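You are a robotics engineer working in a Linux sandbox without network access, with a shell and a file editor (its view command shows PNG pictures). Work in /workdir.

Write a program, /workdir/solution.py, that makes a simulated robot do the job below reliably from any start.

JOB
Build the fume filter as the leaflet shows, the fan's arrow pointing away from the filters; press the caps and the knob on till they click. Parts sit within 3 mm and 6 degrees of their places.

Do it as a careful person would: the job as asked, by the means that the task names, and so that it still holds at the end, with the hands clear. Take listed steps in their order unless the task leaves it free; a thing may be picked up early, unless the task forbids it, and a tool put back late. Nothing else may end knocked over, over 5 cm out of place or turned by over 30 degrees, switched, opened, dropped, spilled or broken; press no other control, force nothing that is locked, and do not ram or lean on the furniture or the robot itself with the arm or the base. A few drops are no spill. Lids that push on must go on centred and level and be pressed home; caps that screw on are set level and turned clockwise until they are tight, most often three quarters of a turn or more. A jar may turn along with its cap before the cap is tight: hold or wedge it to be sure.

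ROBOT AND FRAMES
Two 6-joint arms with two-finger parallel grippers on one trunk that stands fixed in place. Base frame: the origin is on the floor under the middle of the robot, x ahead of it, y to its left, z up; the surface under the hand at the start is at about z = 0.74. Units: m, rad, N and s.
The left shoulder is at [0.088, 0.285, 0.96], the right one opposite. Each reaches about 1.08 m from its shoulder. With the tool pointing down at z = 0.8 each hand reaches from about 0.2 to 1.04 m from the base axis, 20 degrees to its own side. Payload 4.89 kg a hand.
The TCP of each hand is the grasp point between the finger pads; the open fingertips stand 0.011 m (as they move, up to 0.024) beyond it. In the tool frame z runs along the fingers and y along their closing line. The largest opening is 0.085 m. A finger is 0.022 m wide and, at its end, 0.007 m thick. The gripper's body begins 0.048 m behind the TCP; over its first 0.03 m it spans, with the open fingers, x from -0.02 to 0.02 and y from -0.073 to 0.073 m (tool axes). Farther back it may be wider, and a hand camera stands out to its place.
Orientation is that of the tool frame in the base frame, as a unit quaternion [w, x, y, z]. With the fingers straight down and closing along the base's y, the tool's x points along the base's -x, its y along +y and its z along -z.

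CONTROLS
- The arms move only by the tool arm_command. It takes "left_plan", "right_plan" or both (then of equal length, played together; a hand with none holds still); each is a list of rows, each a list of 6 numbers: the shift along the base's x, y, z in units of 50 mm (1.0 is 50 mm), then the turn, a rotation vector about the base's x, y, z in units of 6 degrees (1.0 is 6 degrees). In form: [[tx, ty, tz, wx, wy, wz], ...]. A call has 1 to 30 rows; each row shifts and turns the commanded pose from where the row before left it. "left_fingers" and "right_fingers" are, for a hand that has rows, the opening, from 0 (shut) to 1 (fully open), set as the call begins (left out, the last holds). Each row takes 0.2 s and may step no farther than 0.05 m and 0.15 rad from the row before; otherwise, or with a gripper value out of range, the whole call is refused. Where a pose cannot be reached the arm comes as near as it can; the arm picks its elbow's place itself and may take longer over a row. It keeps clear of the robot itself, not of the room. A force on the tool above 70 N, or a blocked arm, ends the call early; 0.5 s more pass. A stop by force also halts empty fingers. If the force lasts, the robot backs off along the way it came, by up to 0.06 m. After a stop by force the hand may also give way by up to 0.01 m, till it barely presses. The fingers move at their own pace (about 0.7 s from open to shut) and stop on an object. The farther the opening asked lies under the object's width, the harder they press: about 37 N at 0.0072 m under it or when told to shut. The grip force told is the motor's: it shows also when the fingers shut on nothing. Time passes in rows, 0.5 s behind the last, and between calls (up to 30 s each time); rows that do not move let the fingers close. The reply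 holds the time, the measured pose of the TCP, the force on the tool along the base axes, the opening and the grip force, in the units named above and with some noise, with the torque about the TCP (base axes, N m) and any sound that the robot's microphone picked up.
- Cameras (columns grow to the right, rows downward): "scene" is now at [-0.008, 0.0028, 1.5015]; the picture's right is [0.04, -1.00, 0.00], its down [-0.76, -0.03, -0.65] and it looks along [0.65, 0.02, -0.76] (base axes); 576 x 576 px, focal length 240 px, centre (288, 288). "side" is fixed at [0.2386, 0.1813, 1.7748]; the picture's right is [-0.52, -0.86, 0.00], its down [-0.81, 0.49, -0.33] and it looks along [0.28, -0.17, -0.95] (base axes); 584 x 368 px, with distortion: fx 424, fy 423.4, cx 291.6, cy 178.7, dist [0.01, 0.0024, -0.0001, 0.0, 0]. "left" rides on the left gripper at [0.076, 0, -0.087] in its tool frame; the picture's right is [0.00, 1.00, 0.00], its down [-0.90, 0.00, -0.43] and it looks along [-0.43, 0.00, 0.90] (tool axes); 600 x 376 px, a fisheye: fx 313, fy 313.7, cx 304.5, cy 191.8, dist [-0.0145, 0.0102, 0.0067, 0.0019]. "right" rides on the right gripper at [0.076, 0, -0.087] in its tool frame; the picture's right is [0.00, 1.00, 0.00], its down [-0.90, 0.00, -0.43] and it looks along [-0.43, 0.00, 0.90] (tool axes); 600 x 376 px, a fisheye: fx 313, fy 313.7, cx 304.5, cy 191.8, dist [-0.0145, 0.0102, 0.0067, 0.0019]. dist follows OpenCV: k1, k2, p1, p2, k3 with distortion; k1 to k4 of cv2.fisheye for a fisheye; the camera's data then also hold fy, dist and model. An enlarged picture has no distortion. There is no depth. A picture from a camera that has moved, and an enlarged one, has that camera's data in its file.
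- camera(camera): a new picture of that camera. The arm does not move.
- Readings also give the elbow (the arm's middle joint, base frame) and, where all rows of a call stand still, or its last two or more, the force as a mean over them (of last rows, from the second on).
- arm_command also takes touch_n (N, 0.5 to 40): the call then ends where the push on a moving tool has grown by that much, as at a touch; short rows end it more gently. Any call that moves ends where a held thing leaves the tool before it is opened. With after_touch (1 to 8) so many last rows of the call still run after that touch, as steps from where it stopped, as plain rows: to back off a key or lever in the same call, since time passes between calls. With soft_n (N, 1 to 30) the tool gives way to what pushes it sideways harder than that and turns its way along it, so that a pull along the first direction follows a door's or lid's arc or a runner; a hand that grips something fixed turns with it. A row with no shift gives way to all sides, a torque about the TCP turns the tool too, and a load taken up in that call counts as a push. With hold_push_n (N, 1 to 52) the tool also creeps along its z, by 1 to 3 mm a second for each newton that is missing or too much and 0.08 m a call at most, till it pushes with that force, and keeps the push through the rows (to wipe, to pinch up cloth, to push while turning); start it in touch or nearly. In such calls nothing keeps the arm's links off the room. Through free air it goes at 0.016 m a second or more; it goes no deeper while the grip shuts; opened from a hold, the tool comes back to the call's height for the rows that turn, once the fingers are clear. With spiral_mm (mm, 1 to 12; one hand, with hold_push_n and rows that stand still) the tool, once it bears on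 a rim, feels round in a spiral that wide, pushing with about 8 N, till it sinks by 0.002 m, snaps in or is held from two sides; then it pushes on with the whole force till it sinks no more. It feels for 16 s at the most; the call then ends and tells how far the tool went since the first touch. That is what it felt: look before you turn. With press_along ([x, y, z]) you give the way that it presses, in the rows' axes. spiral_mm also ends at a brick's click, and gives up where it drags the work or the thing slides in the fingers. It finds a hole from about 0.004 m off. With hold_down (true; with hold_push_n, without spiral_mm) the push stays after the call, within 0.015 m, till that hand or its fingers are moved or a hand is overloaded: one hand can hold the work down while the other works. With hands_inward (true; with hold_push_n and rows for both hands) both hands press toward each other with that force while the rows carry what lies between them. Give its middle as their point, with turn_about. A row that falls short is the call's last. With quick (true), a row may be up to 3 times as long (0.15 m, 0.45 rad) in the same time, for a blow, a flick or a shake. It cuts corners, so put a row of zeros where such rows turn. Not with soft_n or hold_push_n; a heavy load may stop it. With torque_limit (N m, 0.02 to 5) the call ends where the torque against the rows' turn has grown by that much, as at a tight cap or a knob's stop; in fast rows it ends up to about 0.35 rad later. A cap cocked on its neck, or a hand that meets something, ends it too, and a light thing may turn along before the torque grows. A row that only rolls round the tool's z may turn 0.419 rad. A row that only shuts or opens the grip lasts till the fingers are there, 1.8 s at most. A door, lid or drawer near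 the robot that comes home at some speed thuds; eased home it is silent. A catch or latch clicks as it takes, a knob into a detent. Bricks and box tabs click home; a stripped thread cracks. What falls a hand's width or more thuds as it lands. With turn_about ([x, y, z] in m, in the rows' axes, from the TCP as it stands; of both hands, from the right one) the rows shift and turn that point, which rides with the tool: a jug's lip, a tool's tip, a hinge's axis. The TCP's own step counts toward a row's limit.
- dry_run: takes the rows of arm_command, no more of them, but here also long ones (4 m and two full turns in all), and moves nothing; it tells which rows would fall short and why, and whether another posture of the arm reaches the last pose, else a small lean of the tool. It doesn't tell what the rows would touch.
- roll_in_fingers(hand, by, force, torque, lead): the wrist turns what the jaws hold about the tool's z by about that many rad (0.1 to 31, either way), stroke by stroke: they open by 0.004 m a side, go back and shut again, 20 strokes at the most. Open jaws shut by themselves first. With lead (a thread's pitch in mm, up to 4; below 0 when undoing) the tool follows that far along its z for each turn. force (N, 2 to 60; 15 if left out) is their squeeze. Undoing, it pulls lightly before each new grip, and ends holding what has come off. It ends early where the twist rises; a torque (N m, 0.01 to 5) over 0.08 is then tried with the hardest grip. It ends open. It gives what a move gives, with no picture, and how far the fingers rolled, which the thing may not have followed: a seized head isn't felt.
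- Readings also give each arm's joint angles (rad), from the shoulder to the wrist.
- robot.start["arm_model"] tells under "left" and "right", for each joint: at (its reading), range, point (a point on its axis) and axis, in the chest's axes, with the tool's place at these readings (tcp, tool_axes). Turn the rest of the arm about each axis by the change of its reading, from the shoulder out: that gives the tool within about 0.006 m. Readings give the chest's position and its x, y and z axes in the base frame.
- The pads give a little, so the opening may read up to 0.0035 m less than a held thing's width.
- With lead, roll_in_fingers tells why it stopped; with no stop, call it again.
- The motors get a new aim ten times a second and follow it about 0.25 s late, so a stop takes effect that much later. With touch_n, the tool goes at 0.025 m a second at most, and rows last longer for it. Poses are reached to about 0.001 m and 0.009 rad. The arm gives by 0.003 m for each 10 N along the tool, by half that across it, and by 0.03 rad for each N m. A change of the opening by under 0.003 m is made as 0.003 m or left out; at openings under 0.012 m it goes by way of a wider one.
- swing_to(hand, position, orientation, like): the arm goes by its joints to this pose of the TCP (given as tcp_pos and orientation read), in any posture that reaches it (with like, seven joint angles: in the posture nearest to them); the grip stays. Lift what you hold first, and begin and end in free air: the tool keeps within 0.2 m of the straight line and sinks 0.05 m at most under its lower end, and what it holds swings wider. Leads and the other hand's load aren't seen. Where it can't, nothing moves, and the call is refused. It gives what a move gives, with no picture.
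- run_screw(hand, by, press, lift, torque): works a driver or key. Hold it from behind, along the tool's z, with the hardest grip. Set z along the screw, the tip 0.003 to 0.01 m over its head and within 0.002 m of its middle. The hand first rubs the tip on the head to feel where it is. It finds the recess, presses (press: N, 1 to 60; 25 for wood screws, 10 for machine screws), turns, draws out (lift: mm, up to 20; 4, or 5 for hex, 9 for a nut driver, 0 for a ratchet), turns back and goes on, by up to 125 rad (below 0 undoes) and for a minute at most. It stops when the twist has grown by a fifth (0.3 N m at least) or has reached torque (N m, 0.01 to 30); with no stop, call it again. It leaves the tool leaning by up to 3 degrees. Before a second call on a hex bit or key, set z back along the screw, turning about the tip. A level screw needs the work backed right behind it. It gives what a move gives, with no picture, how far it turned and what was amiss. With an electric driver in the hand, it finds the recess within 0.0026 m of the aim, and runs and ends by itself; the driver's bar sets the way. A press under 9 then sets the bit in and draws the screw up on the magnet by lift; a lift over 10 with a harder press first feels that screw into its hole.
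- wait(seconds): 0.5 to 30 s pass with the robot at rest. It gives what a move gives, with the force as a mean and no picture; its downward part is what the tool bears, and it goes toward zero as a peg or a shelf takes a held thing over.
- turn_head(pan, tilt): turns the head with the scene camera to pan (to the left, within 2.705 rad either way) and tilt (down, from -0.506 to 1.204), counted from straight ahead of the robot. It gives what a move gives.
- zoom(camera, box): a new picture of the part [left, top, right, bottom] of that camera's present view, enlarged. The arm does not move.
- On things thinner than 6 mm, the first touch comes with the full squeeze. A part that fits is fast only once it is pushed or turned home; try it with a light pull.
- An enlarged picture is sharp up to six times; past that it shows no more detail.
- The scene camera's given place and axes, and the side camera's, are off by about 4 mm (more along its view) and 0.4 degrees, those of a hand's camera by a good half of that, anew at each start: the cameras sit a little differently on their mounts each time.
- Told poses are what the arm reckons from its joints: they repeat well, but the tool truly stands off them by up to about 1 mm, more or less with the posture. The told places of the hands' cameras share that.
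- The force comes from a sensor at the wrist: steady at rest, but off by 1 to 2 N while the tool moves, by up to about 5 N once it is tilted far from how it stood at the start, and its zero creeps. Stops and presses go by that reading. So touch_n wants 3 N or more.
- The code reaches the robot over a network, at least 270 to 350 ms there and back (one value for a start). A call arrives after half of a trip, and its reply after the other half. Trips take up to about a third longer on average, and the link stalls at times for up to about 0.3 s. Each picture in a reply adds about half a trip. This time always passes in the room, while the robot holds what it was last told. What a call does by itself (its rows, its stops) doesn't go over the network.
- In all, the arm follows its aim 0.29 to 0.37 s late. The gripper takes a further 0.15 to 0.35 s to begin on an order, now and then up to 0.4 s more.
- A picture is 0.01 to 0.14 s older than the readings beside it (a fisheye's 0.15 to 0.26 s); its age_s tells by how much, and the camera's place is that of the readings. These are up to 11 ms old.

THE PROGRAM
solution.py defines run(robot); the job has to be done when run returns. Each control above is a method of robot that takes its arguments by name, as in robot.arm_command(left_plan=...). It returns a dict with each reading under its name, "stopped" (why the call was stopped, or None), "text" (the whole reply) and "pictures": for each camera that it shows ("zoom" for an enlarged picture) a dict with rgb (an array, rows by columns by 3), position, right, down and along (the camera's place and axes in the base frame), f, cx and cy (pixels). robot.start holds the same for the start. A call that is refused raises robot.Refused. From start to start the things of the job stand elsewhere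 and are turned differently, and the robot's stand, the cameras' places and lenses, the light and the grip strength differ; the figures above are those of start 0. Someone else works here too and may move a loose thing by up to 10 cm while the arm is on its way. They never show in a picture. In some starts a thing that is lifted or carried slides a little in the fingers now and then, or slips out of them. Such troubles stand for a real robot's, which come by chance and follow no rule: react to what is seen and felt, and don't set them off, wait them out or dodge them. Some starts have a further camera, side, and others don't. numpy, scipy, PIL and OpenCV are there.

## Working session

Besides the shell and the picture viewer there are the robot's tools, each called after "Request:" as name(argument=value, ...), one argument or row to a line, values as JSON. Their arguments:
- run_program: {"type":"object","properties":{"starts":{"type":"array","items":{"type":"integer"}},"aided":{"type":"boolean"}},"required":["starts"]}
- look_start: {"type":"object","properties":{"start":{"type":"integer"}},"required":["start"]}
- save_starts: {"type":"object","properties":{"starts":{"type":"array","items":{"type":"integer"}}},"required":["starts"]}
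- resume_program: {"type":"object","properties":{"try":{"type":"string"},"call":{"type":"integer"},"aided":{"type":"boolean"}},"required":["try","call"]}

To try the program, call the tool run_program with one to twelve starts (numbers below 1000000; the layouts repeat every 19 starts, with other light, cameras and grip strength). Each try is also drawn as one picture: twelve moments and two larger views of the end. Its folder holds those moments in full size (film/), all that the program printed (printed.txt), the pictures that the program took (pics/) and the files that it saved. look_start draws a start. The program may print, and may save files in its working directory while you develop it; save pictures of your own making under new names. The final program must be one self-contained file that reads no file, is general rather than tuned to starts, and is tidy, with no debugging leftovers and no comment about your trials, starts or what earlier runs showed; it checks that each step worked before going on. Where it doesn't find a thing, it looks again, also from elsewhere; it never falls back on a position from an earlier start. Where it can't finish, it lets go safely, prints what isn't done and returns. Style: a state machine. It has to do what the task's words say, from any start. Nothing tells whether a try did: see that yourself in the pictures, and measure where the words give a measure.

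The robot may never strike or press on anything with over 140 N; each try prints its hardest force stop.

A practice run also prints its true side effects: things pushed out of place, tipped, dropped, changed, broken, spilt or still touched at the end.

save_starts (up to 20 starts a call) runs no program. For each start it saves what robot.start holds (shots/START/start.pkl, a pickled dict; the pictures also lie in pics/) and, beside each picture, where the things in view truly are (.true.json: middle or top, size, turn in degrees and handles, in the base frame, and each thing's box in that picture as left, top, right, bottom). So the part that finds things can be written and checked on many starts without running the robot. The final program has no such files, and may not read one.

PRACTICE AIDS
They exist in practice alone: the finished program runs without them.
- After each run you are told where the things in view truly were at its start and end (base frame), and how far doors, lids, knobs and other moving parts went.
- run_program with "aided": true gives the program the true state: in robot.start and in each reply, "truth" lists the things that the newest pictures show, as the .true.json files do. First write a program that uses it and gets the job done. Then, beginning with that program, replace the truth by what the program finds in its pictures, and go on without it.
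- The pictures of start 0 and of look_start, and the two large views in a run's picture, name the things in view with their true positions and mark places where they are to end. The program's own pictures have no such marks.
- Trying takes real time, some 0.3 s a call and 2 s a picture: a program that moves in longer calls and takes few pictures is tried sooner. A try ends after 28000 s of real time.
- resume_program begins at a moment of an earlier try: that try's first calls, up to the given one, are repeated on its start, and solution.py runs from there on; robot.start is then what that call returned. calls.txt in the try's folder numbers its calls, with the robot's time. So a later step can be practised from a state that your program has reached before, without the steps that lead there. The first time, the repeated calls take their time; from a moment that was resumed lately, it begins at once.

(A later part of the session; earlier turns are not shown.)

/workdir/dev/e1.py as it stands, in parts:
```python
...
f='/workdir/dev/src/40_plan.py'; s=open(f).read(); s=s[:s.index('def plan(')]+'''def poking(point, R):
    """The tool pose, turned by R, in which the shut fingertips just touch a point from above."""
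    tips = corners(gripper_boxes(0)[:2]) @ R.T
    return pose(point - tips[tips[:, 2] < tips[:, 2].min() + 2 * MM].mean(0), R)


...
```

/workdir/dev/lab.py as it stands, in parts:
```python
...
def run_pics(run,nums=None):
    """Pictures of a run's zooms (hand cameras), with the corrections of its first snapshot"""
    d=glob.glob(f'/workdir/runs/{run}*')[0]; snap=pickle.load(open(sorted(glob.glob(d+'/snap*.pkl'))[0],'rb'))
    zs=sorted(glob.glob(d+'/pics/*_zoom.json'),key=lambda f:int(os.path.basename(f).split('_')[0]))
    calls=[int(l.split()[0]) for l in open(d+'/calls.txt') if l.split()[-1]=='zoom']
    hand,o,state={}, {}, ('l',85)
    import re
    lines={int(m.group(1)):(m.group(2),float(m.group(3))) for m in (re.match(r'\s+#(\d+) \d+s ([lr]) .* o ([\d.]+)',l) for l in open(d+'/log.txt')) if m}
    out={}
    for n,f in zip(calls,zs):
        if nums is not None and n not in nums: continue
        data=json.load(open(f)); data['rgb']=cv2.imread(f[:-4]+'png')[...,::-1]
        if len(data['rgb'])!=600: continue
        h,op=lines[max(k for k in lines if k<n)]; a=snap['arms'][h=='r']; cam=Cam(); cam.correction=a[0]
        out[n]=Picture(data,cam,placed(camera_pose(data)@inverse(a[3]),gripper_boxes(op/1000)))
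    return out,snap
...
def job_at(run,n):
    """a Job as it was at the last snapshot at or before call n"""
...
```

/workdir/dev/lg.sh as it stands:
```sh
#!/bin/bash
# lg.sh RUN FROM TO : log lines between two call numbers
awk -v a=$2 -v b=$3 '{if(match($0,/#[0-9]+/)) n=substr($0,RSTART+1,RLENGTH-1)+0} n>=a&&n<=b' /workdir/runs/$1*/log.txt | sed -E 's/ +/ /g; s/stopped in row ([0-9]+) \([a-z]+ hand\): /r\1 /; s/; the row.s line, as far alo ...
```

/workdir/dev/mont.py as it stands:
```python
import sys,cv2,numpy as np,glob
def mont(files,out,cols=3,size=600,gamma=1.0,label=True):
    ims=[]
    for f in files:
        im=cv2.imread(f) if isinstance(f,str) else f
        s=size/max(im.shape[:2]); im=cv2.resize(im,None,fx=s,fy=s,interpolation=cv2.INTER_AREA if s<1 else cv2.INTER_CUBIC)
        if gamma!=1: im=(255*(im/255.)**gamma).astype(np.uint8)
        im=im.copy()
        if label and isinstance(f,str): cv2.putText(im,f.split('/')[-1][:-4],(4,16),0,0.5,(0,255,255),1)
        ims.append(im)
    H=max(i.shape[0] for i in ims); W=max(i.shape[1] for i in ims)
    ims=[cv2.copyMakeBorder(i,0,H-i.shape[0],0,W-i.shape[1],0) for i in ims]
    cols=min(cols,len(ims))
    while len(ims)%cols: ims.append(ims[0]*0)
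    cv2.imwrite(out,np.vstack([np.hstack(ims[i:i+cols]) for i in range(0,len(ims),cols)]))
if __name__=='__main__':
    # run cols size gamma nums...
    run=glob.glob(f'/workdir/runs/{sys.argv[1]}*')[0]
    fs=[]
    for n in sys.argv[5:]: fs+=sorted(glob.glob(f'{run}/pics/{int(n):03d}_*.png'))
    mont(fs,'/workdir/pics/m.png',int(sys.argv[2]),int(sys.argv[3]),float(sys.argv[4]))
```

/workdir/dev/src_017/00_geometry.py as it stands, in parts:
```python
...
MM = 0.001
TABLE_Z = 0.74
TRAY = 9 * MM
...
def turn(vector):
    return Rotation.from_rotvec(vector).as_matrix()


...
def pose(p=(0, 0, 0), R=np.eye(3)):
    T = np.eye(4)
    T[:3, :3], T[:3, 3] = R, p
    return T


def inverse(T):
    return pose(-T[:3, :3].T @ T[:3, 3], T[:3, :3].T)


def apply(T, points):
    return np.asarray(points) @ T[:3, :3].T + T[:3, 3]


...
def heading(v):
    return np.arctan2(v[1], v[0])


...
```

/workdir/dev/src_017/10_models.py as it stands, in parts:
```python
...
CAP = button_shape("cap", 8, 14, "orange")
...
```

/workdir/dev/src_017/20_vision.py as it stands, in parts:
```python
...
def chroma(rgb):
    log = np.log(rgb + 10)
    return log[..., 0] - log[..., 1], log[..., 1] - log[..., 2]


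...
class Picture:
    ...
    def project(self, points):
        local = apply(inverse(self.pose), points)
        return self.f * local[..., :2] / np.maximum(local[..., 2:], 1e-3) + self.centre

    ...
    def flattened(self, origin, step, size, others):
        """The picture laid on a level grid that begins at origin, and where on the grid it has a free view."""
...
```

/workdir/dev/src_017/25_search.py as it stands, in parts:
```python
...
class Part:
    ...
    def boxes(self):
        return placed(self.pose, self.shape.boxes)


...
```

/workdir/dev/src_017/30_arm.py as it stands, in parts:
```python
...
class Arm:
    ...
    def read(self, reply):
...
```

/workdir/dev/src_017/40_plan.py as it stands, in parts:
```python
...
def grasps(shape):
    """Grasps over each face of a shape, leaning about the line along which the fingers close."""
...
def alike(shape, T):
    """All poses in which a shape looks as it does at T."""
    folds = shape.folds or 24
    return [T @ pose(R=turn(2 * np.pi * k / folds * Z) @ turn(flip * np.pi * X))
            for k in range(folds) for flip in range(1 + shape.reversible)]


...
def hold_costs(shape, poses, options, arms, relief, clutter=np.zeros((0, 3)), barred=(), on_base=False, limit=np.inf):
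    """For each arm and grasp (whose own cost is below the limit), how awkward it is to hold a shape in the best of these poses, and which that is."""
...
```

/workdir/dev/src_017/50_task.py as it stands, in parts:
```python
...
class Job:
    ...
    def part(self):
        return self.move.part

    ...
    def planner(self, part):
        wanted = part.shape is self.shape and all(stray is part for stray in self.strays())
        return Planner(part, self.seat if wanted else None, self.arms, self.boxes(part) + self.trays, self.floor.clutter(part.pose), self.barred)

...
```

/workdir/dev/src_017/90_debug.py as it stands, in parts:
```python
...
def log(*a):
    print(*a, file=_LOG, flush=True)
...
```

View /workdir/pics/m.png

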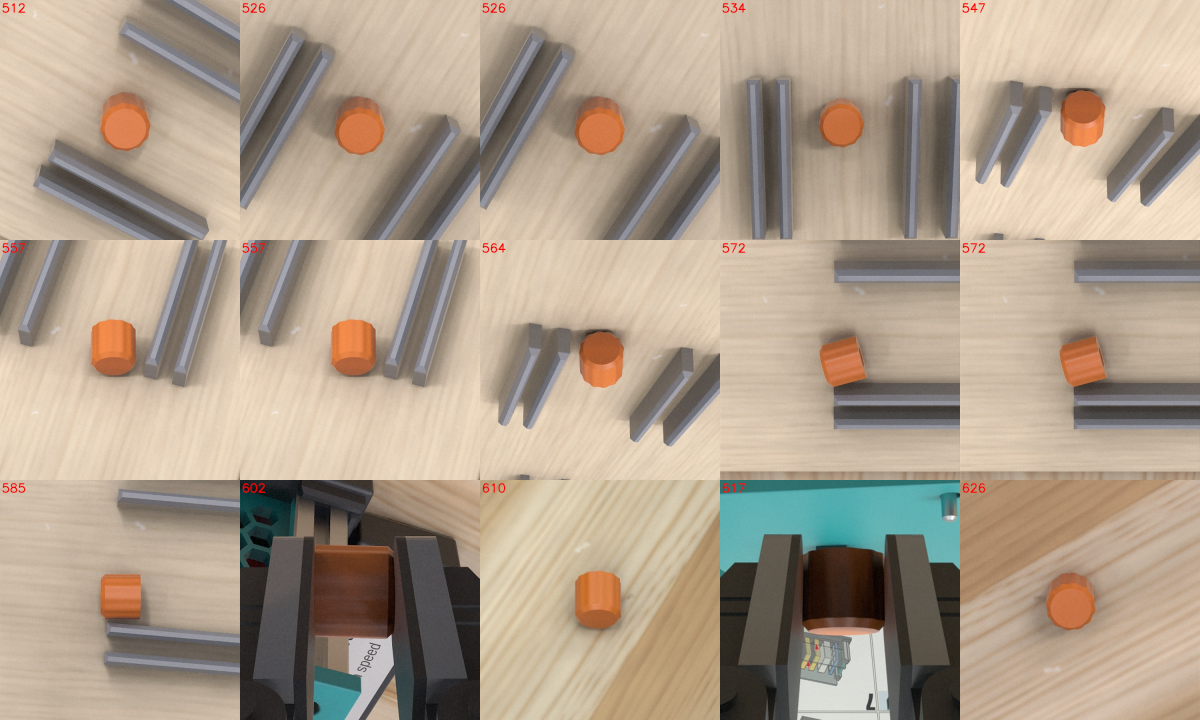

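```bash
cd /workdir && cat dev/src/25_search.py; sed -n 80,120p dev/lab.py
```

```text
# ---------------------------------------------------------------- finding things

SEEN, SURE = 0.45, 0.6
# Parts whose edges are faint score lower than the others by about this factor.
FAINT = {WINDOW: 0.8, CAP: 0.85, KNOB: 0.7}


def upper_face(shape, R):
    """For a shape that rests turned by R: the height of its upper face and the edges around that face."""
    edges = np.array(turned(shape.edges, R))
    swap = edges[:, 11] > 0.9
    edges[swap, 6:12] = edges[swap][:, [9, 10, 11, 6, 7, 8]]
    edges = edges[edges[:, 8] > 0.9]
    edges[:, :3] += edges[:, 12:13] * (edges[:, 6:9] + edges[:, 9:12])
    top = np.median(edges[:, 2])
    edges = edges[np.abs(edges[:, 2] - top) < 9 * MM]
    edges[:, 9:12] = level(edges[:, 9:12])
    return top, edges, edges[:, :3] - (0.9 if shape is POST else 2.2) * MM * edges[:, 9:12]


def tint(shape, T, pictures, others=()):
    """How well the pictures show a shape's colours: on its upper face or, for glass and round parts, within its outline."""
    values = []
    for picture in pictures:
        if shape is WINDOW or not shape.folds:
            points, along, out, rim, _ = outline(shape, T, picture, others)
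            if not rim.any():
                continue
            inside, outside = (sum(picture.sample(picture.project(points + side * d * MM * out + s * along)[None])[0]
                                   for d in (1.5, 3) for s in (-1, 0, 1))[rim] / 6 for side in (-1, 1))
            if shape is WINDOW:
                values += list(1.5 * np.clip((unlike_glass(outside) - unlike_glass(inside)) / 0.04, -1, 1))
            else:
                values += list(picture.likeness(inside, shape.colour) * (1 - 0.5 * picture.likeness(outside, shape.colour)))
        else:
            R = upended(upper_axis(T))
            _, edges, spots = upper_face(shape, R)
            spots = apply(T, spots @ R)
            rgb = picture.sample(picture.project(spots)[None])[0]
            values += list(picture.matches(rgb, edges[:, 14])[picture.shows(spots, others)])
    return max(float(np.mean(values)), 0.0) if len(values) > 5 else 0.0


def marked(shape, T, pictures, others=()):
    """How well the spots that tell a shape's way round have their colours; None where none is in view."""
    points, faces, values = apply(T, shape.marks[:, :3]), shape.marks[:, 3:6] @ T[:3, :3].T, []
    for picture in pictures if len(points) else ():
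        seen = picture.shows(points, others) & ((unit(picture.pose[:3, 3] - points) * faces).sum(1) > 0.3)
        values += list(picture.matches(picture.sample(picture.project(points)[None])[0], shape.marks[:, 6])[seen])
    return float(np.mean(values)) if values else None


def views_of(shape, T, pictures, others):
    """In how many of the pictures a shape would be in free view; a part of it counts in part."""
    points = corners(placed(T, [(B, 0.7 * half) for B, half in shape.boxes]))
    return sum(picture.shows(points, others).mean() for picture in pictures)


def sight(shape, start, pictures, spread, others):
    """Fits a shape near a pose; gives the pose and how convincing it is (SEEN and more for a part that is there)."""
    T, support = fit(shape, start, pictures, spread, others)
    spots = marked(shape, T, pictures, others)
    colours = min(tint(shape, T, pictures, others) / 0.8, 1) * (1 if spots is None else min(0.2 + spots, 1))
    shown = min(views_of(shape, T, pictures, others) / min(0.5 * len(pictures), 1.6), 1)
    faint = 0.8 if shape is POST and abs(T[2, 2]) < 0.7 else FAINT.get(shape, 1)
    return T, support * colours * shown / faint


def likely_places(shape, R, floor, pictures, low, high, others=(), count=6):
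    """The poses on a floor, turned by R and any yaw, where the pictures best show a shape's upper face."""
    top, edges, spots = upper_face(shape, R)
    middle = floor + np.abs(R[2]) @ shape.half
    step = (2.5 if np.ptp(spots[:, :2], axis=0).prod() > 0.01 or shape is LEAFLET else 1.25) * MM
    radius = np.linalg.norm(spots[:, :2], axis=1).max() + 6 * step
    origin, size = np.r_[np.array(low) - radius, middle + top], tuple(((np.subtract(high, low) + 2 * radius) / step).astype(int))
    colours = np.unique(edges[:, 14]).astype(int)
    layers, views = np.zeros((size[1], size[0], 2 + len(colours)), np.float32), np.full(size[::-1], 0.01, np.float32)
    for picture in pictures:
        rgb, free = picture.flattened(origin, step, size, others)
        if not free.any():
            continue
        x, y, width, height = cv2.boundingRect(free.astype(np.uint8))
        part = np.s_[y:y + height, x:x + width]
        log = cv2.GaussianBlur(np.log(rgb[part] + 25) @ (CHANNELS * np.float32([1, 2, 2])), (0, 0), 0.7)
        gx, gy = cv2.Sobel(log, -1, 1, 0, scale=1 / 8), cv2.Sobel(log, -1, 0, 1, scale=1 / 8)
        xx, yy, xy = (cv2.transform(product, np.ones((1, 3))) for product in (gx * gx, gy * gy, gx * gy))
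        energy = xx + yy + 0.03 ** 2
        smooth = cv2.GaussianBlur(rgb[part], (0, 0), 0.6)
        found = [(xx - yy) / energy, 2 * xy / energy] + [picture.likeness(smooth, list(COLOURS)[i]) for i in colours]
        layers[part] += np.dstack(found) * free[part][..., None]
        views[part] += free[part]
    layers /= views[..., None]
    own = layers[..., 2 + list(colours).index(list(COLOURS).index(shape.colour))]
    span = int(np.ptp(spots[:, :2], axis=0).min() / step) + 3
    seeds = cv2.blur(own ** 2, (span, span)) > 0.08
    rim = int(radius / step) + 1
    seeds[:rim], seeds[-rim:], seeds[:, :rim], seeds[:, -rim:] = False, False, False, False
    seeds = np.flatnonzero(seeds)
    if not len(seeds):
        return []
    edges, spots = edges[::len(edges) // 70 + 1], spots[::len(edges) // 70 + 1]
    layer, flat = 2 + np.searchsorted(colours, edges[:, 14]), layers.reshape(-1, layers.shape[2])
    folds = shape.folds if abs(R[2, 2]) > 0.9 else 2 if shape.reversible else 1
    yaws = np.arange(-np.pi / folds, np.pi / folds, 2.2 * step / radius) if folds else [0.0]
    scores = np.zeros((len(yaws), len(seeds)))
    for k, yaw in enumerate(yaws):
        on, inside, outside = (np.round(points @ turn(yaw * Z).T / step).astype(int) @ [1, size[0], 0]
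                               for points in (edges[:, :3], spots, edges[:, :3] + 2.5 * step * edges[:, 9:12]))
        hopeful = np.flatnonzero(flat[seeds[:, None] + inside[::6], layer[::6]].mean(1) > 0.3)
        angle, places = 2 * (np.arctan2(edges[:, 10], edges[:, 9]) + yaw), seeds[hopeful, None]
        sharp = np.maximum(flat[places + on, 0] * np.cos(angle) + flat[places + on, 1] * np.sin(angle), 0)
        scores[k, hopeful] = (np.sqrt(sharp) * flat[places + inside, layer] * (1 - 0.7 * flat[places + outside, layer] ** 2)).mean(1)
    points = origin + np.c_[seeds % size[0], seeds // size[0], 0 * seeds] * step - top * Z
    best, which, poses = scores.max(0), scores.argmax(0), []
    while len(poses) < count and best.max() > 0.1:
        i = best.argmax()
        poses.append((best[i], pose(points[i], turn(yaws[which[i]] * Z) @ R)))
        best[np.linalg.norm(points - points[i], axis=1) < max(radius / 2, 12 * MM)] = 0
    return poses


class Sketch:
    """A picture's edges, as straight segments and as a map for each direction, and how far it sees before known things."""
    BINS = 12

    def __init__(self, picture, others):
        self.picture, self.eye, self.side = picture, picture.pose[:3, 3], len(picture.rgb)
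        light = cv2.GaussianBlur((picture.rgb / 255) ** 2.2, (0, 0), 1.1)
        gx, gy = (cv2.Sobel(light @ CHANNELS, -1, dx, 1 - dx, scale=1 / 8) for dx in (1, 0))
        xx, yy, xy = (cv2.GaussianBlur(product.sum(2), (0, 0), 0.6) for product in (gx * gx, gy * gy, gx * gy))
        contrast, angle = np.sqrt(xx + yy) / (light.mean(2) + 0.01) ** 0.8, np.arctan2(2 * xy, xx - yy) / 2
        pixels, normal = np.mgrid[:self.side, :self.side][::-1].transpose(1, 2, 0), np.dstack([np.cos(angle), np.sin(angle)])
        beside = [cv2.remap(contrast, (pixels + s * normal).astype(np.float32), None, cv2.INTER_LINEAR) for s in (-1, 1)]
        weight = (contrast >= np.maximum(*beside)) * (1 - 1 / (1 + (contrast / 0.025) ** 2))
        self.depth = entry(self.eye, self.rays(pixels[2::4, 2::4].reshape(-1, 2)), picture.blockers + list(others), 1 * MM)
        self.maps, segments = [], []
        for k in range(self.BINS):
            own = (weight * (np.cos(2 * (angle - k * np.pi / self.BINS)) > 0.88)).astype(np.float32)
            spread = np.maximum.reduce([cv2.dilate(own, np.ones((n, n))) * share for n, share in ((3, 1), (5, 0.75), (7, 0.45), (11, 0.2))])
            self.maps.append(spread - 0.5 * cv2.blur(spread, (25, 25)))
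            _, labels, stats, _ = cv2.connectedComponentsWithStats((own > 0.2).astype(np.uint8))
            for i in 1 + np.flatnonzero(stats[1:, 4] > 25):
                x, y, width, height, _ = stats[i]
                points = np.argwhere(labels[y:y + height, x:x + width] == i)[:, ::-1] + [x, y]
                along = np.linalg.svd(points - points.mean(0), full_matrices=False)[2][0]
                reach = (points - points.mean(0)) @ along
                segments.append(points.mean(0) + np.outer([reach.min(), reach.max()], along))
        self.maps, self.segments = np.array(self.maps), self.rays(np.reshape(segments, (-1, 2))).reshape(-1, 2, 3)

    def rays(self, pixels):
        return unit(np.c_[(pixels - self.picture.centre) / self.picture.f, np.ones(len(pixels))] @ self.picture.pose[:3, :3].T)

    def read(self, points, along):
        """How clear an edge there is at each point in the given direction, and which of the points are in view."""
        pixels = self.picture.project(points)
        dx, dy = (self.picture.project(points + along) - pixels).T
        x, y = np.clip(pixels + 0.5, 0, self.side - 1).astype(int).T
        seen = self.picture.holds(pixels) & (np.linalg.norm(points - self.eye, axis=1) < self.depth[y // 4 * (self.side // 4) + x // 4])
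        return self.maps[np.round(np.arctan2(dx, -dy) / np.pi * self.BINS).astype(int) % self.BINS, y, x] * seen, seen

    def rate(self, edges, places, turns):
        """For many poses of a box at once, how well its edges lie on those of the picture."""
        eyes = np.einsum("ni,nij->nj", self.eye - places, turns)
        facing = [eyes @ edges[:, i:i + 3].T > (edges[:, :3] * edges[:, i:i + 3]).sum(1) for i in (6, 9)]
        n, m = np.nonzero(facing[0] | facing[1])
        points, along = (np.einsum("nij,nj->ni", turns[n], edges[m, i:i + 3]) for i in (0, 3))
        clear, seen = self.read(places[n] + points, along)
        return np.bincount(n, clear, len(places)) / (np.bincount(n, 0.3 + 0.7 * seen, len(places)) + 1e-9)


def strange_lines(sketches, low, high):
    """The ends of straight edges in space that all pictures agree on and that belong to no known thing, table or tray."""
    found = []
    for a, b in itertools.permutations(sketches, 2):
        planes = unit(np.cross(b.segments[:, 0], b.segments[:, 1]))
        depths = (planes @ (b.eye - a.eye))[:, None] / (np.einsum("sei,ti->ste", a.segments, planes) + 1e-12)
        ends = (a.eye + a.segments[:, None] * depths[..., None]).reshape(-1, 2, 3)
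        heights, length = ends[..., 2] - TABLE_Z, np.linalg.norm(ends[:, 0] - ends[:, 1], axis=1)
        keep = (ends[..., :2] > low).all((1, 2)) & (ends[..., :2] < high).all((1, 2)) & (length > 0.02) & (length < 0.2)
        keep &= (heights.min(1) > -2 * MM) & (heights.max(1) > 3 * MM) & (heights.max(1) < 0.2) & (np.abs(heights - TRAY).max(1) > 2 * MM)
        found.append(ends[keep])
    ends = np.vstack(found)
    along = np.repeat(ends[:, 1] - ends[:, 0], 12, axis=0)
    points = np.repeat(ends[:, 0], 12, axis=0) + along * np.tile(np.linspace(0.05, 0.95, 12), len(ends))[:, None]
    clear = np.sort([sketch.read(points, 0.05 * along)[0].reshape(-1, 12).mean(1) for sketch in sketches], axis=0)
    score, lines = np.maximum(clear, 0.1).prod(0) * np.linalg.norm(along[::12], axis=1) ** 0.7, []
    while len(lines) < 70 and score.max(initial=0) > 0:
        lines.append(ends[score.argmax()])
        way = unit(lines[-1][1] - lines[-1][0])
        score[np.linalg.norm(np.cross(ends - lines[-1][0], way), axis=2).max(1) < 4 * MM] = 0
    return lines


def tumbled(shape, sketches, lines, count):
    """Rough poses of a box-like shape that lies any way at all: hung by one of its edges on each line and swung around it."""
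    centre, half = shape.boxes[0][0][:3, 3], np.abs(corners(shape.boxes[:1 + (shape is not LID)]) - shape.boxes[0][0][:3, 3]).max(0)
    edges, rng = slab_shape("", 2 * half / MM, shape.colour).edges, np.random.default_rng(0)
    edges = edges[np.linalg.norm(edges[:, 3:6], axis=1) > 2 * MM]
    edges = edges[np.linspace(0, len(edges) - 1, 40).astype(int)]

    def best(places, turns, keep):
        above = places[:, 2] - np.abs(turns[:, 2]) @ half > TABLE_Z - 3 * MM
        score = np.full(len(places), -1.0)
        score[above] = sum(sketch.rate(edges, places[above], turns[above]) for sketch in sketches) / len(sketches)
        order = np.argsort(-score)[:keep]
        return score[order], places[order], turns[order]

    found = []
    for a, b in lines:
        way, length, places, turns = unit(b - a), np.linalg.norm(b - a), [], []
        for axis in [axis for axis in AXES if abs(axis @ half) > max(0.02, length / 2 - 0.005)]:
            swung = turn(np.outer(np.radians(np.arange(0, 360, 4)), way)) @ turn(swing(axis, way))
            room = abs(axis @ half) - length / 2
            for slide in np.linspace(-room, room, min(int(abs(room) / 0.004) + 1, 5)):
                places.append((a + b) / 2 + slide * way - swung @ (half * (axis == 0)))
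                turns.append(swung)
        if places:
            found.append(best(np.vstack(places), np.vstack(turns), 3))
    poses = []
    for score, places, turns in sorted(found, key=lambda draws: -draws[0][0])[:4 * count]:
        for size in (4 * MM, 2.5 * MM, 1.5 * MM, 1 * MM):
            copies, jolt = np.arange(300) % len(places), rng.normal(size=(300, 6)) * size * (np.arange(300) >= len(places))[:, None]
            score, places, turns = best(places[copies] + jolt[:, :3] * 0.6, turn(jolt[:, 3:] * 0.6 / half.max()) @ turns[copies], 10)
        poses.append((score[0], pose(places[0] - turns[0] @ centre, turns[0])))
    poses.sort(key=lambda found: -found[0])
    return [(s, T) for i, (s, T) in enumerate(poses) if all(np.linalg.norm(T[:3, 3] - K[:3, 3]) > 3 * MM for _, K in poses[:i])][:count]


@dataclass(eq=False)
class Part:
    """A loose part and how convincingly it was seen."""
    shape: Shape
    pose: np.ndarray
    merit: float

    @property
    def boxes(self):
        return placed(self.pose, self.shape.boxes)


def bottom(shape, T):
    up = np.abs(T[2, :3])
    return T[2, 3] - (up if shape.folds else np.array([np.hypot(up[0], up[1]), 0, up[2]])) @ shape.half


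def core(shape, T):
    """Points a little inside a shape's surface."""
    return apply(T, skin([(B, half - 2.4 * MM) for B, half in shape.boxes], 4 * MM))


def unrolled(T):
    """The pose of a lying part, rolled about its z till one of its sides is on top."""
    return T @ pose(R=turn(wrap(4 * heading(T[2, :3])) / 4 * Z)) if abs(T[2, 2]) < 0.7 else T


def rested(shape, T):
    """The pose made exactly level on the table or a tray, where it is nearly so."""
    T = T if shape.folds else unrolled(T)
    lean = swing(T[:3, :3] @ upper_axis(T), Z)
    flat = pose(T[:3, 3], turn(lean) @ T[:3, :3])
    sink = min((floor - bottom(shape, flat) for floor in (TABLE_Z, TABLE_Z + TRAY)), key=abs)
    return shifted(flat, sink * Z) if np.linalg.norm(lean) < np.radians(3) and abs(sink) < 5.5 * MM else T


def find_tray(pictures, area, others):
    """The boxes of the tray that lies near a point, if there is one."""
    starts = [pose(area + [x, y, TRAY / 2]) for x in (-0.11, -0.06, -0.01, 0.04) for y in (-0.04, 0, 0.04)]
    T, support = max((fit(BOARD, T, pictures, (20, 20, 0.1, 0.02, 0.02, 4), others) for T in starts), key=lambda found: found[1])
    return placed(pose(np.r_[T[:2, 3], TABLE_Z + TRAY / 2], T[:3, :3]), BOARD.boxes) * (support > 0.6)


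class Floor:
    """A map of where the pictures have shown bare wood. What else they show is taken for the trays' rails and pins."""
    STEP, SIZE, RAIL_TOP = 2 * MM, (330, 700), TABLE_Z + TRAY + 13 * MM

    def __init__(self, centre):
        self.origin = np.r_[centre[:2] - np.array(self.SIZE) * self.STEP / 2, TABLE_Z + TRAY]
        self.seen, self.bare = np.zeros((2, *self.SIZE[::-1]), bool)

    def add(self, pictures, known):
        for picture in pictures:
            rgb, free = picture.flattened(self.origin, self.STEP, self.SIZE, known)
            self.seen |= free
            self.bare |= free & (picture.likeness(rgb, "wood") > 0.3)

    def clutter(self, T):
        """Points on top of the clutter around a place."""
        rows, columns = np.nonzero(self.seen & ~self.bare)
        points = np.c_[self.origin[:2] + np.c_[columns, rows] * self.STEP, np.full(len(rows), self.RAIL_TOP)]
        return points[np.linalg.norm(points - T[:3, 3], axis=1) < 0.12]


class Survey:
    """A search of some pictures on floors, each a height and two corners; the first is the largest.

    accept(shape, pose, slack) tells whether a part can be somewhere.
    """

    def __init__(self, pictures, floors, accept):
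        self.pictures, self.floors, self.accept = pictures, floors, accept

    def resting(self, shape, up, count, others):
        """Rough poses of a shape that rests with one of its axes up. A round part shows as a spot however it lies."""
        for floor, low, high in self.floors:
            R = upended(up) if shape.folds else np.eye(3)
            for score, T in likely_places(shape, R, floor, self.pictures, low, high, others, count):
                if not shape.folds:
                    for yaw in np.radians(np.arange(0, 360, 30)) if up[0] else [0]:
                        yield pose(np.r_[T[:2, 3], floor + abs(up @ shape.half)], turn(yaw * Z) @ upended(up))
                elif score > 0.22:
                    yield T

    def fallen(self, shape, others):
        """Rough poses of a box-like shape that lies any way at all."""
        sketches = [Sketch(picture, others) for picture in self.pictures]
        turns = ([k * np.pi / 8 * Z for k in range(4)] if shape is POST else [0 * Z] if shape.reversible else
                 [0 * Z, np.pi * X, np.pi * Y, np.pi * Z])
        for _, T in tumbled(shape, sketches, strange_lines(sketches, *self.floors[0][1:]), 10 if shape is POST else 5):
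            centre = pose(shape.boxes[0][0][:3, 3])
            yield from (T @ centre @ pose(R=turn(vector)) @ inverse(centre) for vector in turns)

    def find(self, shape, count, others, thorough, needed):
        """Up to count parts of one shape, or one doubtful one if it is needed. The likelier ways to lie are tried first."""
        ups = [Z] if shape is LID else [Z, -Z, X] if not shape.folds else [Z, X, Y] if shape.reversible else AXES
        lean = 6 if thorough else 1
        ways = [(self.resting(shape, up, 14 if shape is WINDOW else count + 5, others),
                 (3, 3, 4, 5, 5, 4) if shape.folds else (3, 3, 2.5, lean, lean, 12 if up[0] else 0.1)) for up in ups]
        if shape.folds and thorough:
            ways.append((self.fallen(shape, others), (3, 3, 3, 6, 6, 6) if shape is POST else (2, 2, 2, 3, 3, 3)))
        sightings, kept, sure = [], [], 0.8 if thorough else SURE
        for starts, spread in ways:
            for start in starts:
                if self.accept(shape, start, 3 * MM) and not any(merit > sure and near(start, T, 0.012, np.pi) for T, merit in kept):
                    sightings.append(sight(shape, start, self.pictures, spread, others))
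            kept = []
            for T, merit in sorted(sightings, key=lambda sighting: -sighting[1]):
                if (merit > SEEN * (0.7 if needed and not kept else 1) and self.accept(shape, T, 0)
                        and all(distance(core(shape, T), placed(K, shape.boxes)) > 0 for K, _ in kept)):
                    kept.append((T, merit))
            if sum(merit > sure for _, merit in kept) >= count:
                break
        return [Part(shape, rested(shape, T), merit) for T, merit in kept[:count]]


def job_at(run,n):
    """a Job as it was at the last snapshot at or before call n"""
    d=glob.glob(f'/workdir/runs/{run}*')[0]; f=[f for f in sorted(glob.glob(d+'/snap*.pkl')) if int(f[-8:-4])<=n][-1]
    snap=pickle.load(open(f,'rb')); job=Job(FakeRobot())
    job.base,job.leaflet=snap['base'],snap['leaflet']; job.loose=[Part(SH[s],T,m) for s,T,m,c in snap['loose']]; job.ready=True; job.floor=f=Floor(job.base[:3,3])
    if 'floor' in snap: f.origin=snap['floor'][0]; f.seen,f.bare=(np.unpackbits(a).reshape(f.seen.shape)>0 for a in snap['floor'][1:])
    job.built,job.steps=([(SH[s],T) for s,T in snap[k]] for k in('built','steps'))
    job.trays=snap['trays'] if 'trays' in snap else old_trays(run,job); job.exact=int(snap['n'])==n and 'trays' in snap
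    for arm,a in zip(job.arms,snap['arms']):
        arm.correction,arm.middle,arm.mount,arm.keep_out,arm.shoulder=a[0],a[1],a[3],job.leaflet,a[4]; arm.pose=arm.aloft(arm.rest)
    return job
def old_trays(run,job):
    f=glob.glob(f'/workdir/runs/{run}*')[0]+'/trays.pkl'
    if not os.path.exists(f):
        pics,snap=run_pics(run,range(1,45)); P=[pics[k] for k in sorted(pics)]; j=Job(FakeRobot()); j.base,j.leaflet=snap['base'],snap['leaflet']
        pickle.dump([b for area in j.areas()[:2] for b in find_tray(P[5:8]+P[13:16],area,j.screens())],open(f,'wb'))
    return pickle.load(open(f,'rb'))
```

```bash
cd /workdir && cat > dev/t4.py <<'E'
from lab import *
ims=[]
for run,n in (('017_start119',510),('017_start114',633),('017_start132',585),('017_start116',599)):
    job=job_at(run,n); f=job.floor
    im=np.zeros(f.seen.shape+(3,),np.uint8); im[f.seen]=(0,0,255); im[f.bare]=(200,200,200)
    for p in job.loose:
        c=((p.pose[:2,3]-f.origin[:2])/f.STEP).astype(int); cv2.circle(im,tuple(c.tolist()),4,(255,0,0),1)
    im=im[380:640,20:280]; ims.append(cv2.resize(im.transpose(1,0,2)[::-1,::-1],None,fx=2,fy=2,interpolation=0))
cv2.imwrite('/workdir/pics/m.png',np.vstack([np.hstack(ims[:2]),np.hstack(ims[2:])]))
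job=job_at('017_start119',510); part=[p for p in job.loose if p.shape is CAP and abs(p.pose[1,3]-.199)<.01][0]
pl=job.planner(part)
for T in alike(CAP,part.pose)[:12]:
    g=[g for g in grasps(CAP) if (T@g.tool)[2,2]<-.999]
    print(np.degrees(heading(T[:3,0])).round(),hold_costs(CAP,[T],g,job.arms,pl.relief,pl.clutter)[0][0],hold_costs(CAP,[T],g,job.arms,pl.relief)[0][0])
E
dev/py dev/t4.py
```

```text
-0.0 [ 6. inf] [ 0. inf]
15.0 [6.01 6.6 ] [0.01 0.6 ]
30.0 [6.04 6.49] [0.04 0.49]
45.0 [6.07 6.39] [0.07 0.39]
60.0 [6.11 6.3 ] [0.11 0.3 ]
75.0 [4.67 4.73] [0.17 0.23]
90.0 [4.24 4.16] [0.24 0.16]
105.0 [4.31 4.11] [0.31 0.11]
120.0 [3.9  3.57] [0.4  0.07]
135.0 [6.5  6.03] [0.5  0.03]
150.0 [6.61 6.01] [0.61 0.01]
165.0 [inf  6.] [inf  0.]
```

View /workdir/pics/m.png

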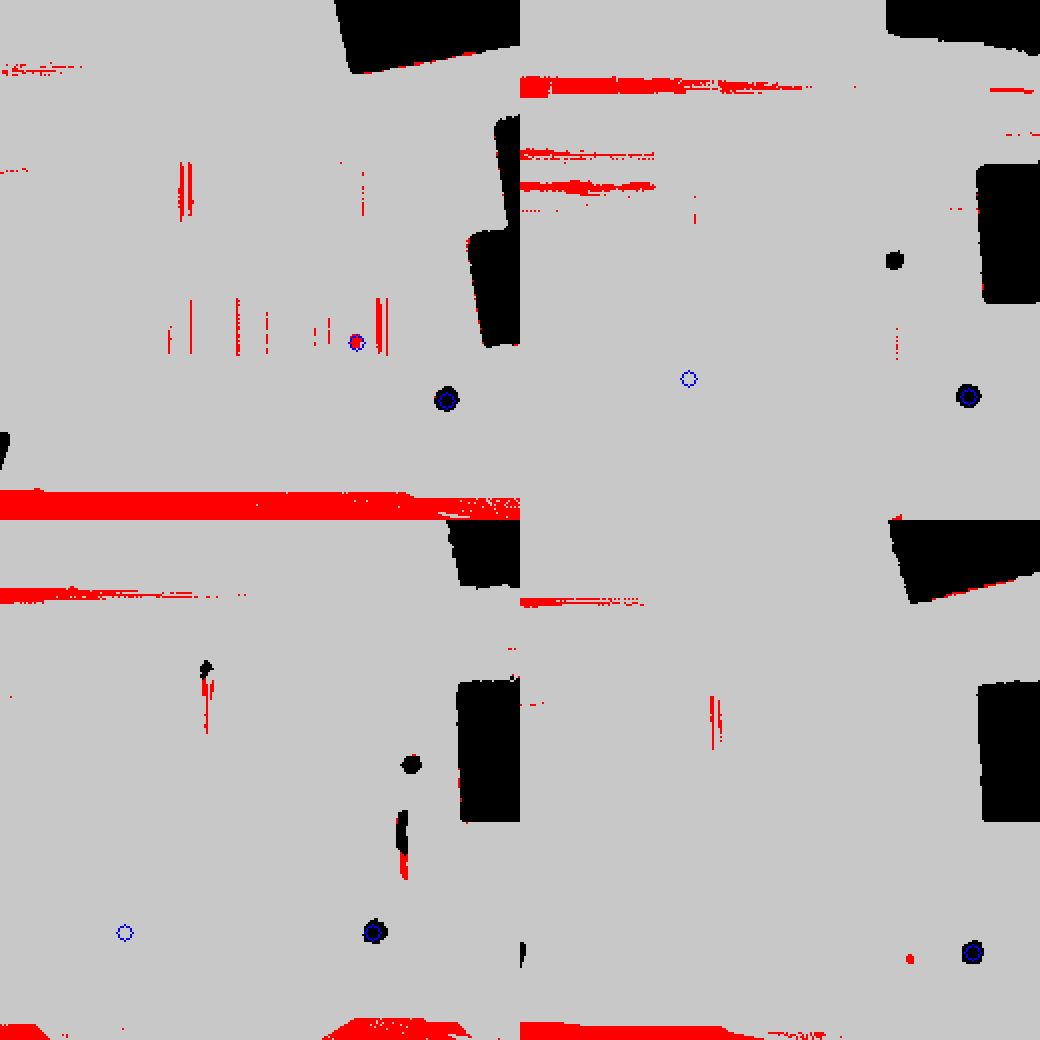

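```bash
cd /workdir && cat dev/src/20_vision.py | sed -n 1,120p; cat dev/src/00_geometry.py | sed -n 1,145p | grep -n "^def \|^[A-Z]" ; sed -n 270,285p dev/src/50_task.py
```

```text
# ---------------------------------------------------------------- pictures

def camera_pose(data):
    u, _, v = np.linalg.svd(np.array([data["right"], data["down"], data["along"]]).T)
    return pose(data["position"], u @ v)


def square_around(pixels, width, height):
    """A square zoom box around the pixels, inside the picture."""
    pixels = np.clip(pixels, 0, [width, height])
    low, high = pixels.min(0), pixels.max(0)
    side = int(np.clip((high - low).max() + 10, 60, height))
    left, top = np.clip((low + high - side) / 2, 0, [width - side, height - side]).astype(int).tolist()
    return [left, top, left + side, top + side]


def chroma(rgb):
    log = np.log(rgb + 10)
    return log[..., 0] - log[..., 1], log[..., 1] - log[..., 2]


def greenness(rgb):
    u, v = chroma(rgb)
    return 0.7 * v - u


def unlike_glass(rgb):
    """How far colours are from the pale blue-green with which a window veils what is behind it."""
    u, v = chroma(rgb)
    return np.sqrt((u + 0.12) ** 2 + (v + 0.03) ** 2 + (0.15 * np.log((rgb.max(-1) + 10) / 180)) ** 2)


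class Picture:
    """An enlarged (pinhole) picture, its camera, and the boxes of the gripper that stands in it."""

    def __init__(self, data, camera, blockers):
        self.rgb = data["rgb"].astype(np.float32)
        self.told, self.camera, self.blockers = camera_pose(data), camera, blockers
        self.f, self.centre = data["f"], np.array([data["cx"], data["cy"]]) - 0.5
        small = cv2.resize(self.rgb, (60, 60), interpolation=cv2.INTER_AREA)
        wood = small[self.likeness(small, "wood") > 0.3]
        self.green = np.percentile(greenness(wood), 40) if len(wood) > 100 else 0.02

    @property
    def pose(self):
        return self.told @ self.camera.correction

    def project(self, points):
        local = apply(inverse(self.pose), points)
        return self.f * local[..., :2] / np.maximum(local[..., 2:], 1e-3) + self.centre

    def holds(self, pixels, border=3):
        return ((pixels > border) & (pixels < np.array(self.rgb.shape[1::-1]) - 1 - border)).all(-1)

    def shows(self, points, others=()):
        seen = self.holds(self.project(points), 8)
        seen[seen] = ~hidden(points[seen], self.pose[:3, 3], self.blockers + list(others), 1 * MM)
        return seen

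    def sample(self, pixels):
        return cv2.remap(self.rgb, pixels.astype(np.float32), None, cv2.INTER_LINEAR, borderMode=cv2.BORDER_REPLICATE)

    def likeness(self, rgb, colour):
        """From 0 to 1, how well pixels have a colour. Glass is known by being greener than the wood."""
        u0, v0, tolerance, darkest, brightest = COLOURS[colour]
        (u, v), level = chroma(rgb), np.maximum(np.maximum(rgb[..., 0], rgb[..., 1]), rgb[..., 2])
        off = ((u - u0) ** 2 + (v - v0) ** 2) / tolerance ** 2
        like = np.clip(np.minimum(level - darkest, brightest - level) / 30 + 0.5, 0, 1) / (1 + off * off)
        return like * np.clip((greenness(rgb) - self.green - 0.015) / 0.045, 0, 1) if colour == "glass" else like

    def matches(self, rgb, colours):
        """The likeness of each row of pixels to its own colour, given by number."""
        like = np.zeros(rgb.shape[:-1])
        for i in np.unique(colours):
            like[colours == i] = self.likeness(rgb[colours == i], list(COLOURS)[int(i)])
        return like

    def flattened(self, origin, step, size, others):
        """The picture laid on a level grid that begins at origin, and where on the grid it has a free view."""
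        C, side = self.pose, len(self.rgb)
        K = np.array([[self.f, 0, self.centre[0]], [0, self.f, self.centre[1]], [0, 0, 1]])
        H = K @ C[:3, :3].T @ np.c_[step * X, step * Y, origin - C[:3, 3]]
        grid = np.mgrid[3:side:6, 3:side:6][::-1].reshape(2, -1).T
        rays = unit(np.c_[grid, np.ones(len(grid))] @ np.linalg.inv(K).T @ C[:3, :3].T)
        points = C[:3, 3] + rays * (origin[2] - C[2, 3]) / np.minimum(rays[:, 2:], -0.1)
        free = ~hidden(points, C[:3, 3], self.blockers + list(others), 0) & (rays[:, 2] < -0.35)
        free = cv2.resize(free.reshape(side // 6, -1).astype(np.float32), (side, side))
        rgb, free = (cv2.warpPerspective(layer, H, size, flags=cv2.INTER_LINEAR | cv2.WARP_INVERSE_MAP)
                     for layer in (self.rgb, free))
        return rgb, cv2.erode(free, np.ones((3, 3))) > 0.9


def outline(shape, T, picture, others=()):
    """The edges of a shape that the picture should show: points, half lengths, outward directions, which are rims."""
    R, eye, edges = T[:3, :3], picture.pose[:3, 3], shape.edges
    points, along, face, other = apply(T, edges[:, :3]), edges[:, 3:6] @ R.T, edges[:, 6:9] @ R.T, edges[:, 9:12] @ R.T
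    ray = unit(points - eye)
    a, b = -(face * ray).sum(1), -(other * ray).sum(1)
    out = unit(np.cross(along, ray))
    out *= np.where((out * (other - 0.01 * face)).sum(1) < 0, -1, 1)[:, None]
    points, marked = points + edges[:, 12:13] * out, edges[:, 13] != 0
    keep = np.where(marked, a > 0.1, (a * b < 0) | (edges[:, 12] == 0) & (np.minimum(a, b) > 0.12))
    keep &= np.abs((unit(along) * ray).sum(1)) < 0.985
    keep[keep] = picture.shows(points[keep], others)
    keep[keep] = ~hidden(points[keep], eye, placed(T, shape.boxes), -0.3 * MM)
    return points[keep], along[keep], out[keep], ((a * b < 0) & ~marked)[keep], keep


CHANNELS = np.array([[0.33, 0.34, 0.33], [0.8, -0.8, 0], [0.5, 0.5, -1.0]], np.float32).T


def probe(shape, T, picture, others, doubt):
    """Cuts across a shape's expected edges as far as its pose is in doubt.

    For each cut: how a step of the pose and of the camera moves it, the offsets (px) and weights
    of the clearest edges found on it, and the picture's scale there.
    """
    points, along, out, rim, keep = outline(shape, T, picture, others)
    if not len(points):
        return np.zeros((0, 12)), np.zeros((0, 6)), np.zeros((0, 6)), np.zeros(0)
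12:MM = 0.001
13:TABLE_Z = 0.74
14:TRAY = 9 * MM
15:X, Y, Z = np.eye(3)
16:AXES = (Z, -Z, X, -X, Y, -Y)
17:DOWN = np.diag([-1.0, 1.0, -1.0])
22:def turn(vector):
26:def turn_of(R):
30:def pose(p=(0, 0, 0), R=np.eye(3)):
36:def inverse(T):
40:def apply(T, points):
44:def shifted(T, d):
48:def unit(v):
52:def wrap(angle):
56:def heading(v):
60:def swing(a, b):
66:def upended(up):
71:def upper_axis(T):
75:def level(v):
79:def nudged(T, step):
83:def difference(A, B):
88:def near(A, B, shift, angle):
93:def box(x0, x1, y0, y1, z0, z1):
99:def placed(T, boxes):
103:def corners(boxes):
108:def skin(boxes, step):
117:def distance(points, boxes, far=0.03):
128:def entry(eye, rays, boxes, grow):
142:def hidden(points, eye, boxes, grow):
            for yaw, d in ((-1.7, 0), (0, aside + 0.04 * back), (0, -aside + 0.04 * back), (0, 0), (1.7, 0)):
                arm.travel(pose(over + d, turn((heading(-back) + yaw) * Z) @ DOWN), FULL_OPENING)
                pictures.append(arm.look(apply(self.base, corners([box(-120, 120, -114, 70, 0, 30)]))))
            self.base, good = calibrate(arm, pictures, self.base, (20, 20, 0.01, 0.01, 0.01, 5))
            if good < 4:
                return self.find_base
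            survey += self.views(area, 0.25)
        survey += self.views(self.free_spot(None), 0.16)
        self.floor = Floor(self.base[:3, 3])
        self.trays = [b for area in self.areas()[:2] for b in find_tray(survey, area, self.screens())]
        self.take_stock(survey, self.base[:3, 3], np.array([0.3, 0.62]))
        order = [shape for shape, _ in STEPS]
        self.steps.sort(key=lambda step: (order.index(step[0]), -(self.base @ step[1])[0, 3] * (step[0] is not CARBON)))
        self.ready, self.doubt = True, 6
        return self.choose
```

```bash
cd /workdir && cat > dev/t5.py <<'E'
from lab import *
import re
def clutter(picture, centre, known, trays):
    step,count=1.5*MM,130
    found=np.ones((count,count),bool); cells=np.c_[np.mgrid[:count,:count][::-1].reshape(2,-1).T*step+centre[:2]-step*count/2,np.full(count*count,TABLE_Z+TRAY-2*MM)]
    ontray=np.zeros(count*count,bool)
    for B,half in trays: ontray|=(np.abs(apply(inverse(B),cells))<half-[4*MM,4*MM,0]).all(1)
    found&=ontray.reshape(count,count)
    for height in (1.5*MM,7*MM):
        rgb,free=picture.flattened(np.r_[cells[0,:2],TABLE_Z+TRAY+height],step,(count,count),known)
        warmth=sum(chroma(rgb)); free&=ontray.reshape(count,count)
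        if not free.any(): return np.zeros((0,3)),0
        med=np.median(warmth[free])
        found&=free&(warmth<med-0.13)
    return cells[found.ravel()]+15*MM*Z,med
ims=[]
for d in sorted(glob.glob('/workdir/runs/01[47]*')):
    run=os.path.basename(d); L=open(d+'/log.txt').read().split('\n'); k=0
    for i,l in enumerate(L):
        m=re.match(r'approach \[(\d+) (cap|knob)\] #(\d+)',l)
        if not m: continue
        n=int(m.group(3)); at=np.array([float(x) for x in l[l.rindex('[')+1:l.rindex(']')].replace('-',' -').split()])
        job=job_at(run,n); P=run_pics(run,[n])[0].get(n)
        if P is None: continue
        part=min(job.loose,key=lambda p:np.linalg.norm(p.pose[:3,3]-at[:3]*MM)); part.pose=pose(at[:3]*MM,turn(np.radians(at[3:])))
        pts,med=clutter(P,part.pose[:3,3],[(B,h+2*MM) for B,h in job.boxes()],job.trays)
        im=P.rgb[...,::-1].astype(np.uint8).copy()
        for p in P.project(pts-0.5*MM*Z): cv2.circle(im,tuple(p.astype(int).tolist()),3,(0,0,255),-1)
        cv2.putText(im,f'{run[-3:]} {n} {med:.2f}',(4,50),0,1.8,(255,0,0),4)
        if (len(pts)>0 or m.group(1)=='17') and k<5: ims.append(im); k+=1
print(len(ims)); mont(ims[:48],'/workdir/pics/m.png',8,170,1)
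E
dev/py dev/t5.py
```

```text
38
```

View /workdir/pics/m.png

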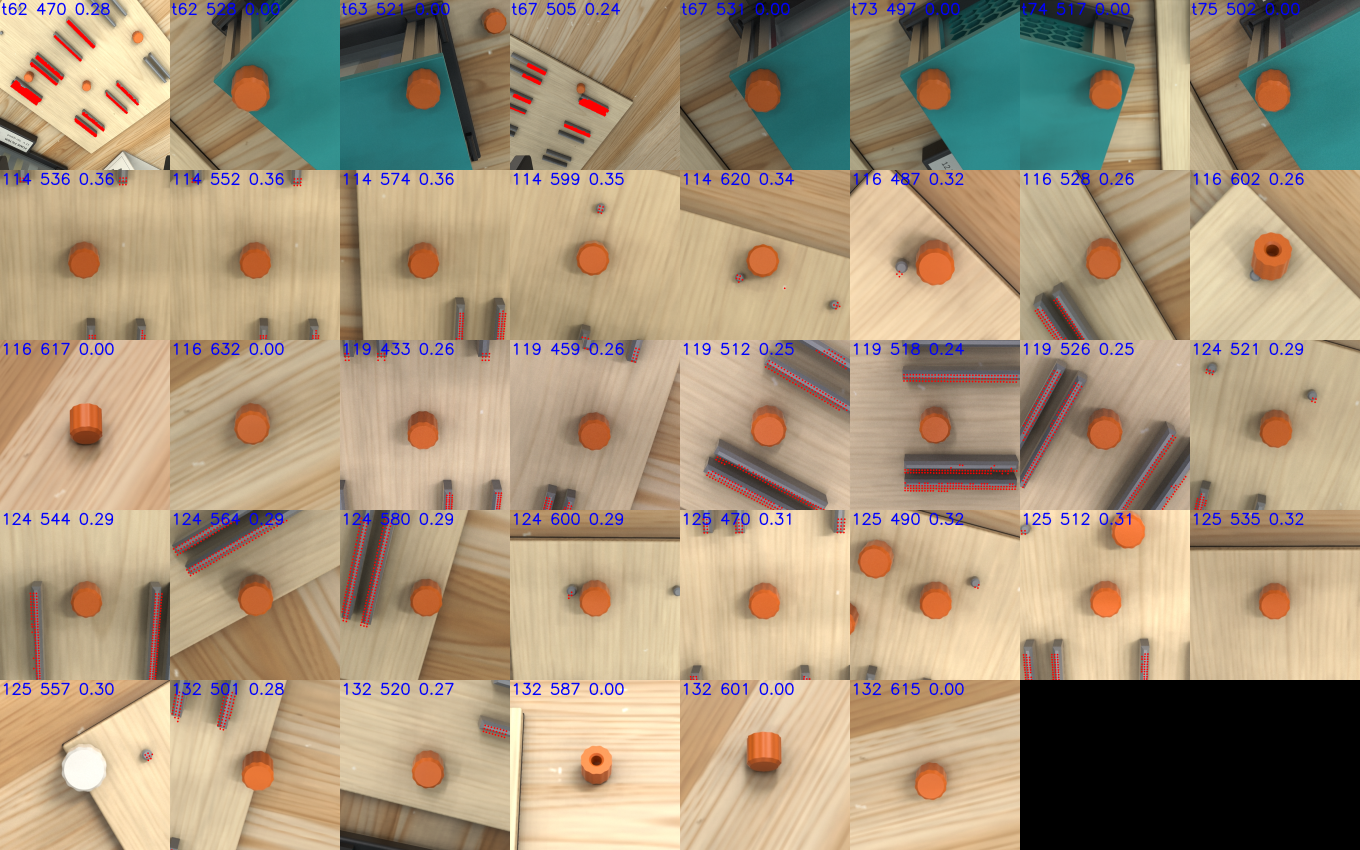

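```bash
cd /workdir && python3 - <<'E'
s=open('dev/t5.py').read()
s=s.replace("for height in (1.5*MM,7*MM):","for height,dark in ((1.5*MM,.72),(9.5*MM,0)):").replace("found&=free&(warmth<med-0.13)","found&=free&((warmth<med-0.13)|(rgb[...,0]<dark*np.median(rgb[free,0])))").replace("01[47]*","017*").replace("k<5","k<9").replace("ims[:48],'/workdir/pics/m.png',8,170","ims[:32],'/workdir/pics/m.png',8,170").replace("len(pts)>0 or m.group(1)=='17'","len(pts)>3")
open('dev/t5.py','w').write(s)
E
dev/py dev/t5.py; dev/lg.sh 017_start114 618 690 200 | grep -v settled | grep -v "^ fit" | grep "TOUCH\|^approach\|stock\|^set_down\|^grip\|fingers=0.0 " | cut -c1-170
```

```text
32
approach [17 cap] #620 1570s cpu 251 left cost 1.1 final True tilt 20 of cap at [409. 395. 756. -0. -0. 15.]
grip [17 cap] #622 1580s cpu 251 
 #623 1583s l 5r fingers=0.0 [ 414.9 396.3 778. ] F [-0.1 1.2 1.3] o 0.0 
 stock [ 409. 395. 756.] new: cap 0.73 [473, 435, 756, 0, 0, 0] gone: [] moved: []
approach [17 cap] #635 1609s cpu 256 left cost 0.3 final True tilt 10 of cap at [473. 435. 756. -0. -0. 15.]
 #637 1619s l 25r touch_n=5 [ 476.4 435.6 786.4] F [ 0.6 1.1 1.6] o 26.6 r24 TOUCH 
approach [17 cap] #641 1628s cpu 258 left cost 0.4 final True tilt 10 of cap at [473. 435. 756. 0. -0. -75.]
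 #643 1638s l 25r touch_n=5 [ 473.7 431.7 784.2] F [ 0.8 0.1 1. ] o 27.4 r24 TOUCH 
approach [17 cap] #647 1646s cpu 261 left cost 2.0 final Drag tilt 10 of cap at [473. 434. 756. -0. -0. -0.]
 #648 1652s l 7r fingers=0.0 [ 467.7 438.1 871.1] F [-0.2 0.6 0.6] o 0.0 
 #649 1657s l 23r touch_n=5 [ 467.7 438.3 788.4] F [ 0.3 0.3 1.4] o 0.0 r23 TOUCH 
 stock [ 466. 395. 756.] new: cap 0.72 [473, 435, 756, 0, 0, 0] gone: [] moved: []
approach [17 cap] #660 1686s cpu 266 left cost 2.2 final True tilt 10 of cap at [473. 435. 756. 0. -0. 60.]
 #662 1697s l 25r touch_n=5 [ 474.9 437.1 783.9] F [ 0. 0.1 1.6] o 27.4 r24 TOUCH 
approach [17 cap] #666 1704s cpu 268 left cost 4.1 final True tilt 10 of cap at [473. 435. 756. -0. -0. 90.]
 #669 1717s l 25r touch_n=5 [ 473.6 438.3 785.8] F [ 0.2 0.2 1.3] o 27.4 r24 TOUCH 
approach [17 cap] #673 1725s cpu 271 left cost 4.5 final True tilt 10 of cap at [473. 435. 756. 0. -0. 165.]
grip [17 cap] #676 1738s cpu 271 
 #677 1741s l 5r fingers=0.0 [ 476.3 435.3 777.3] F [ 0.3 3.3 0.8] o 15.8 
```

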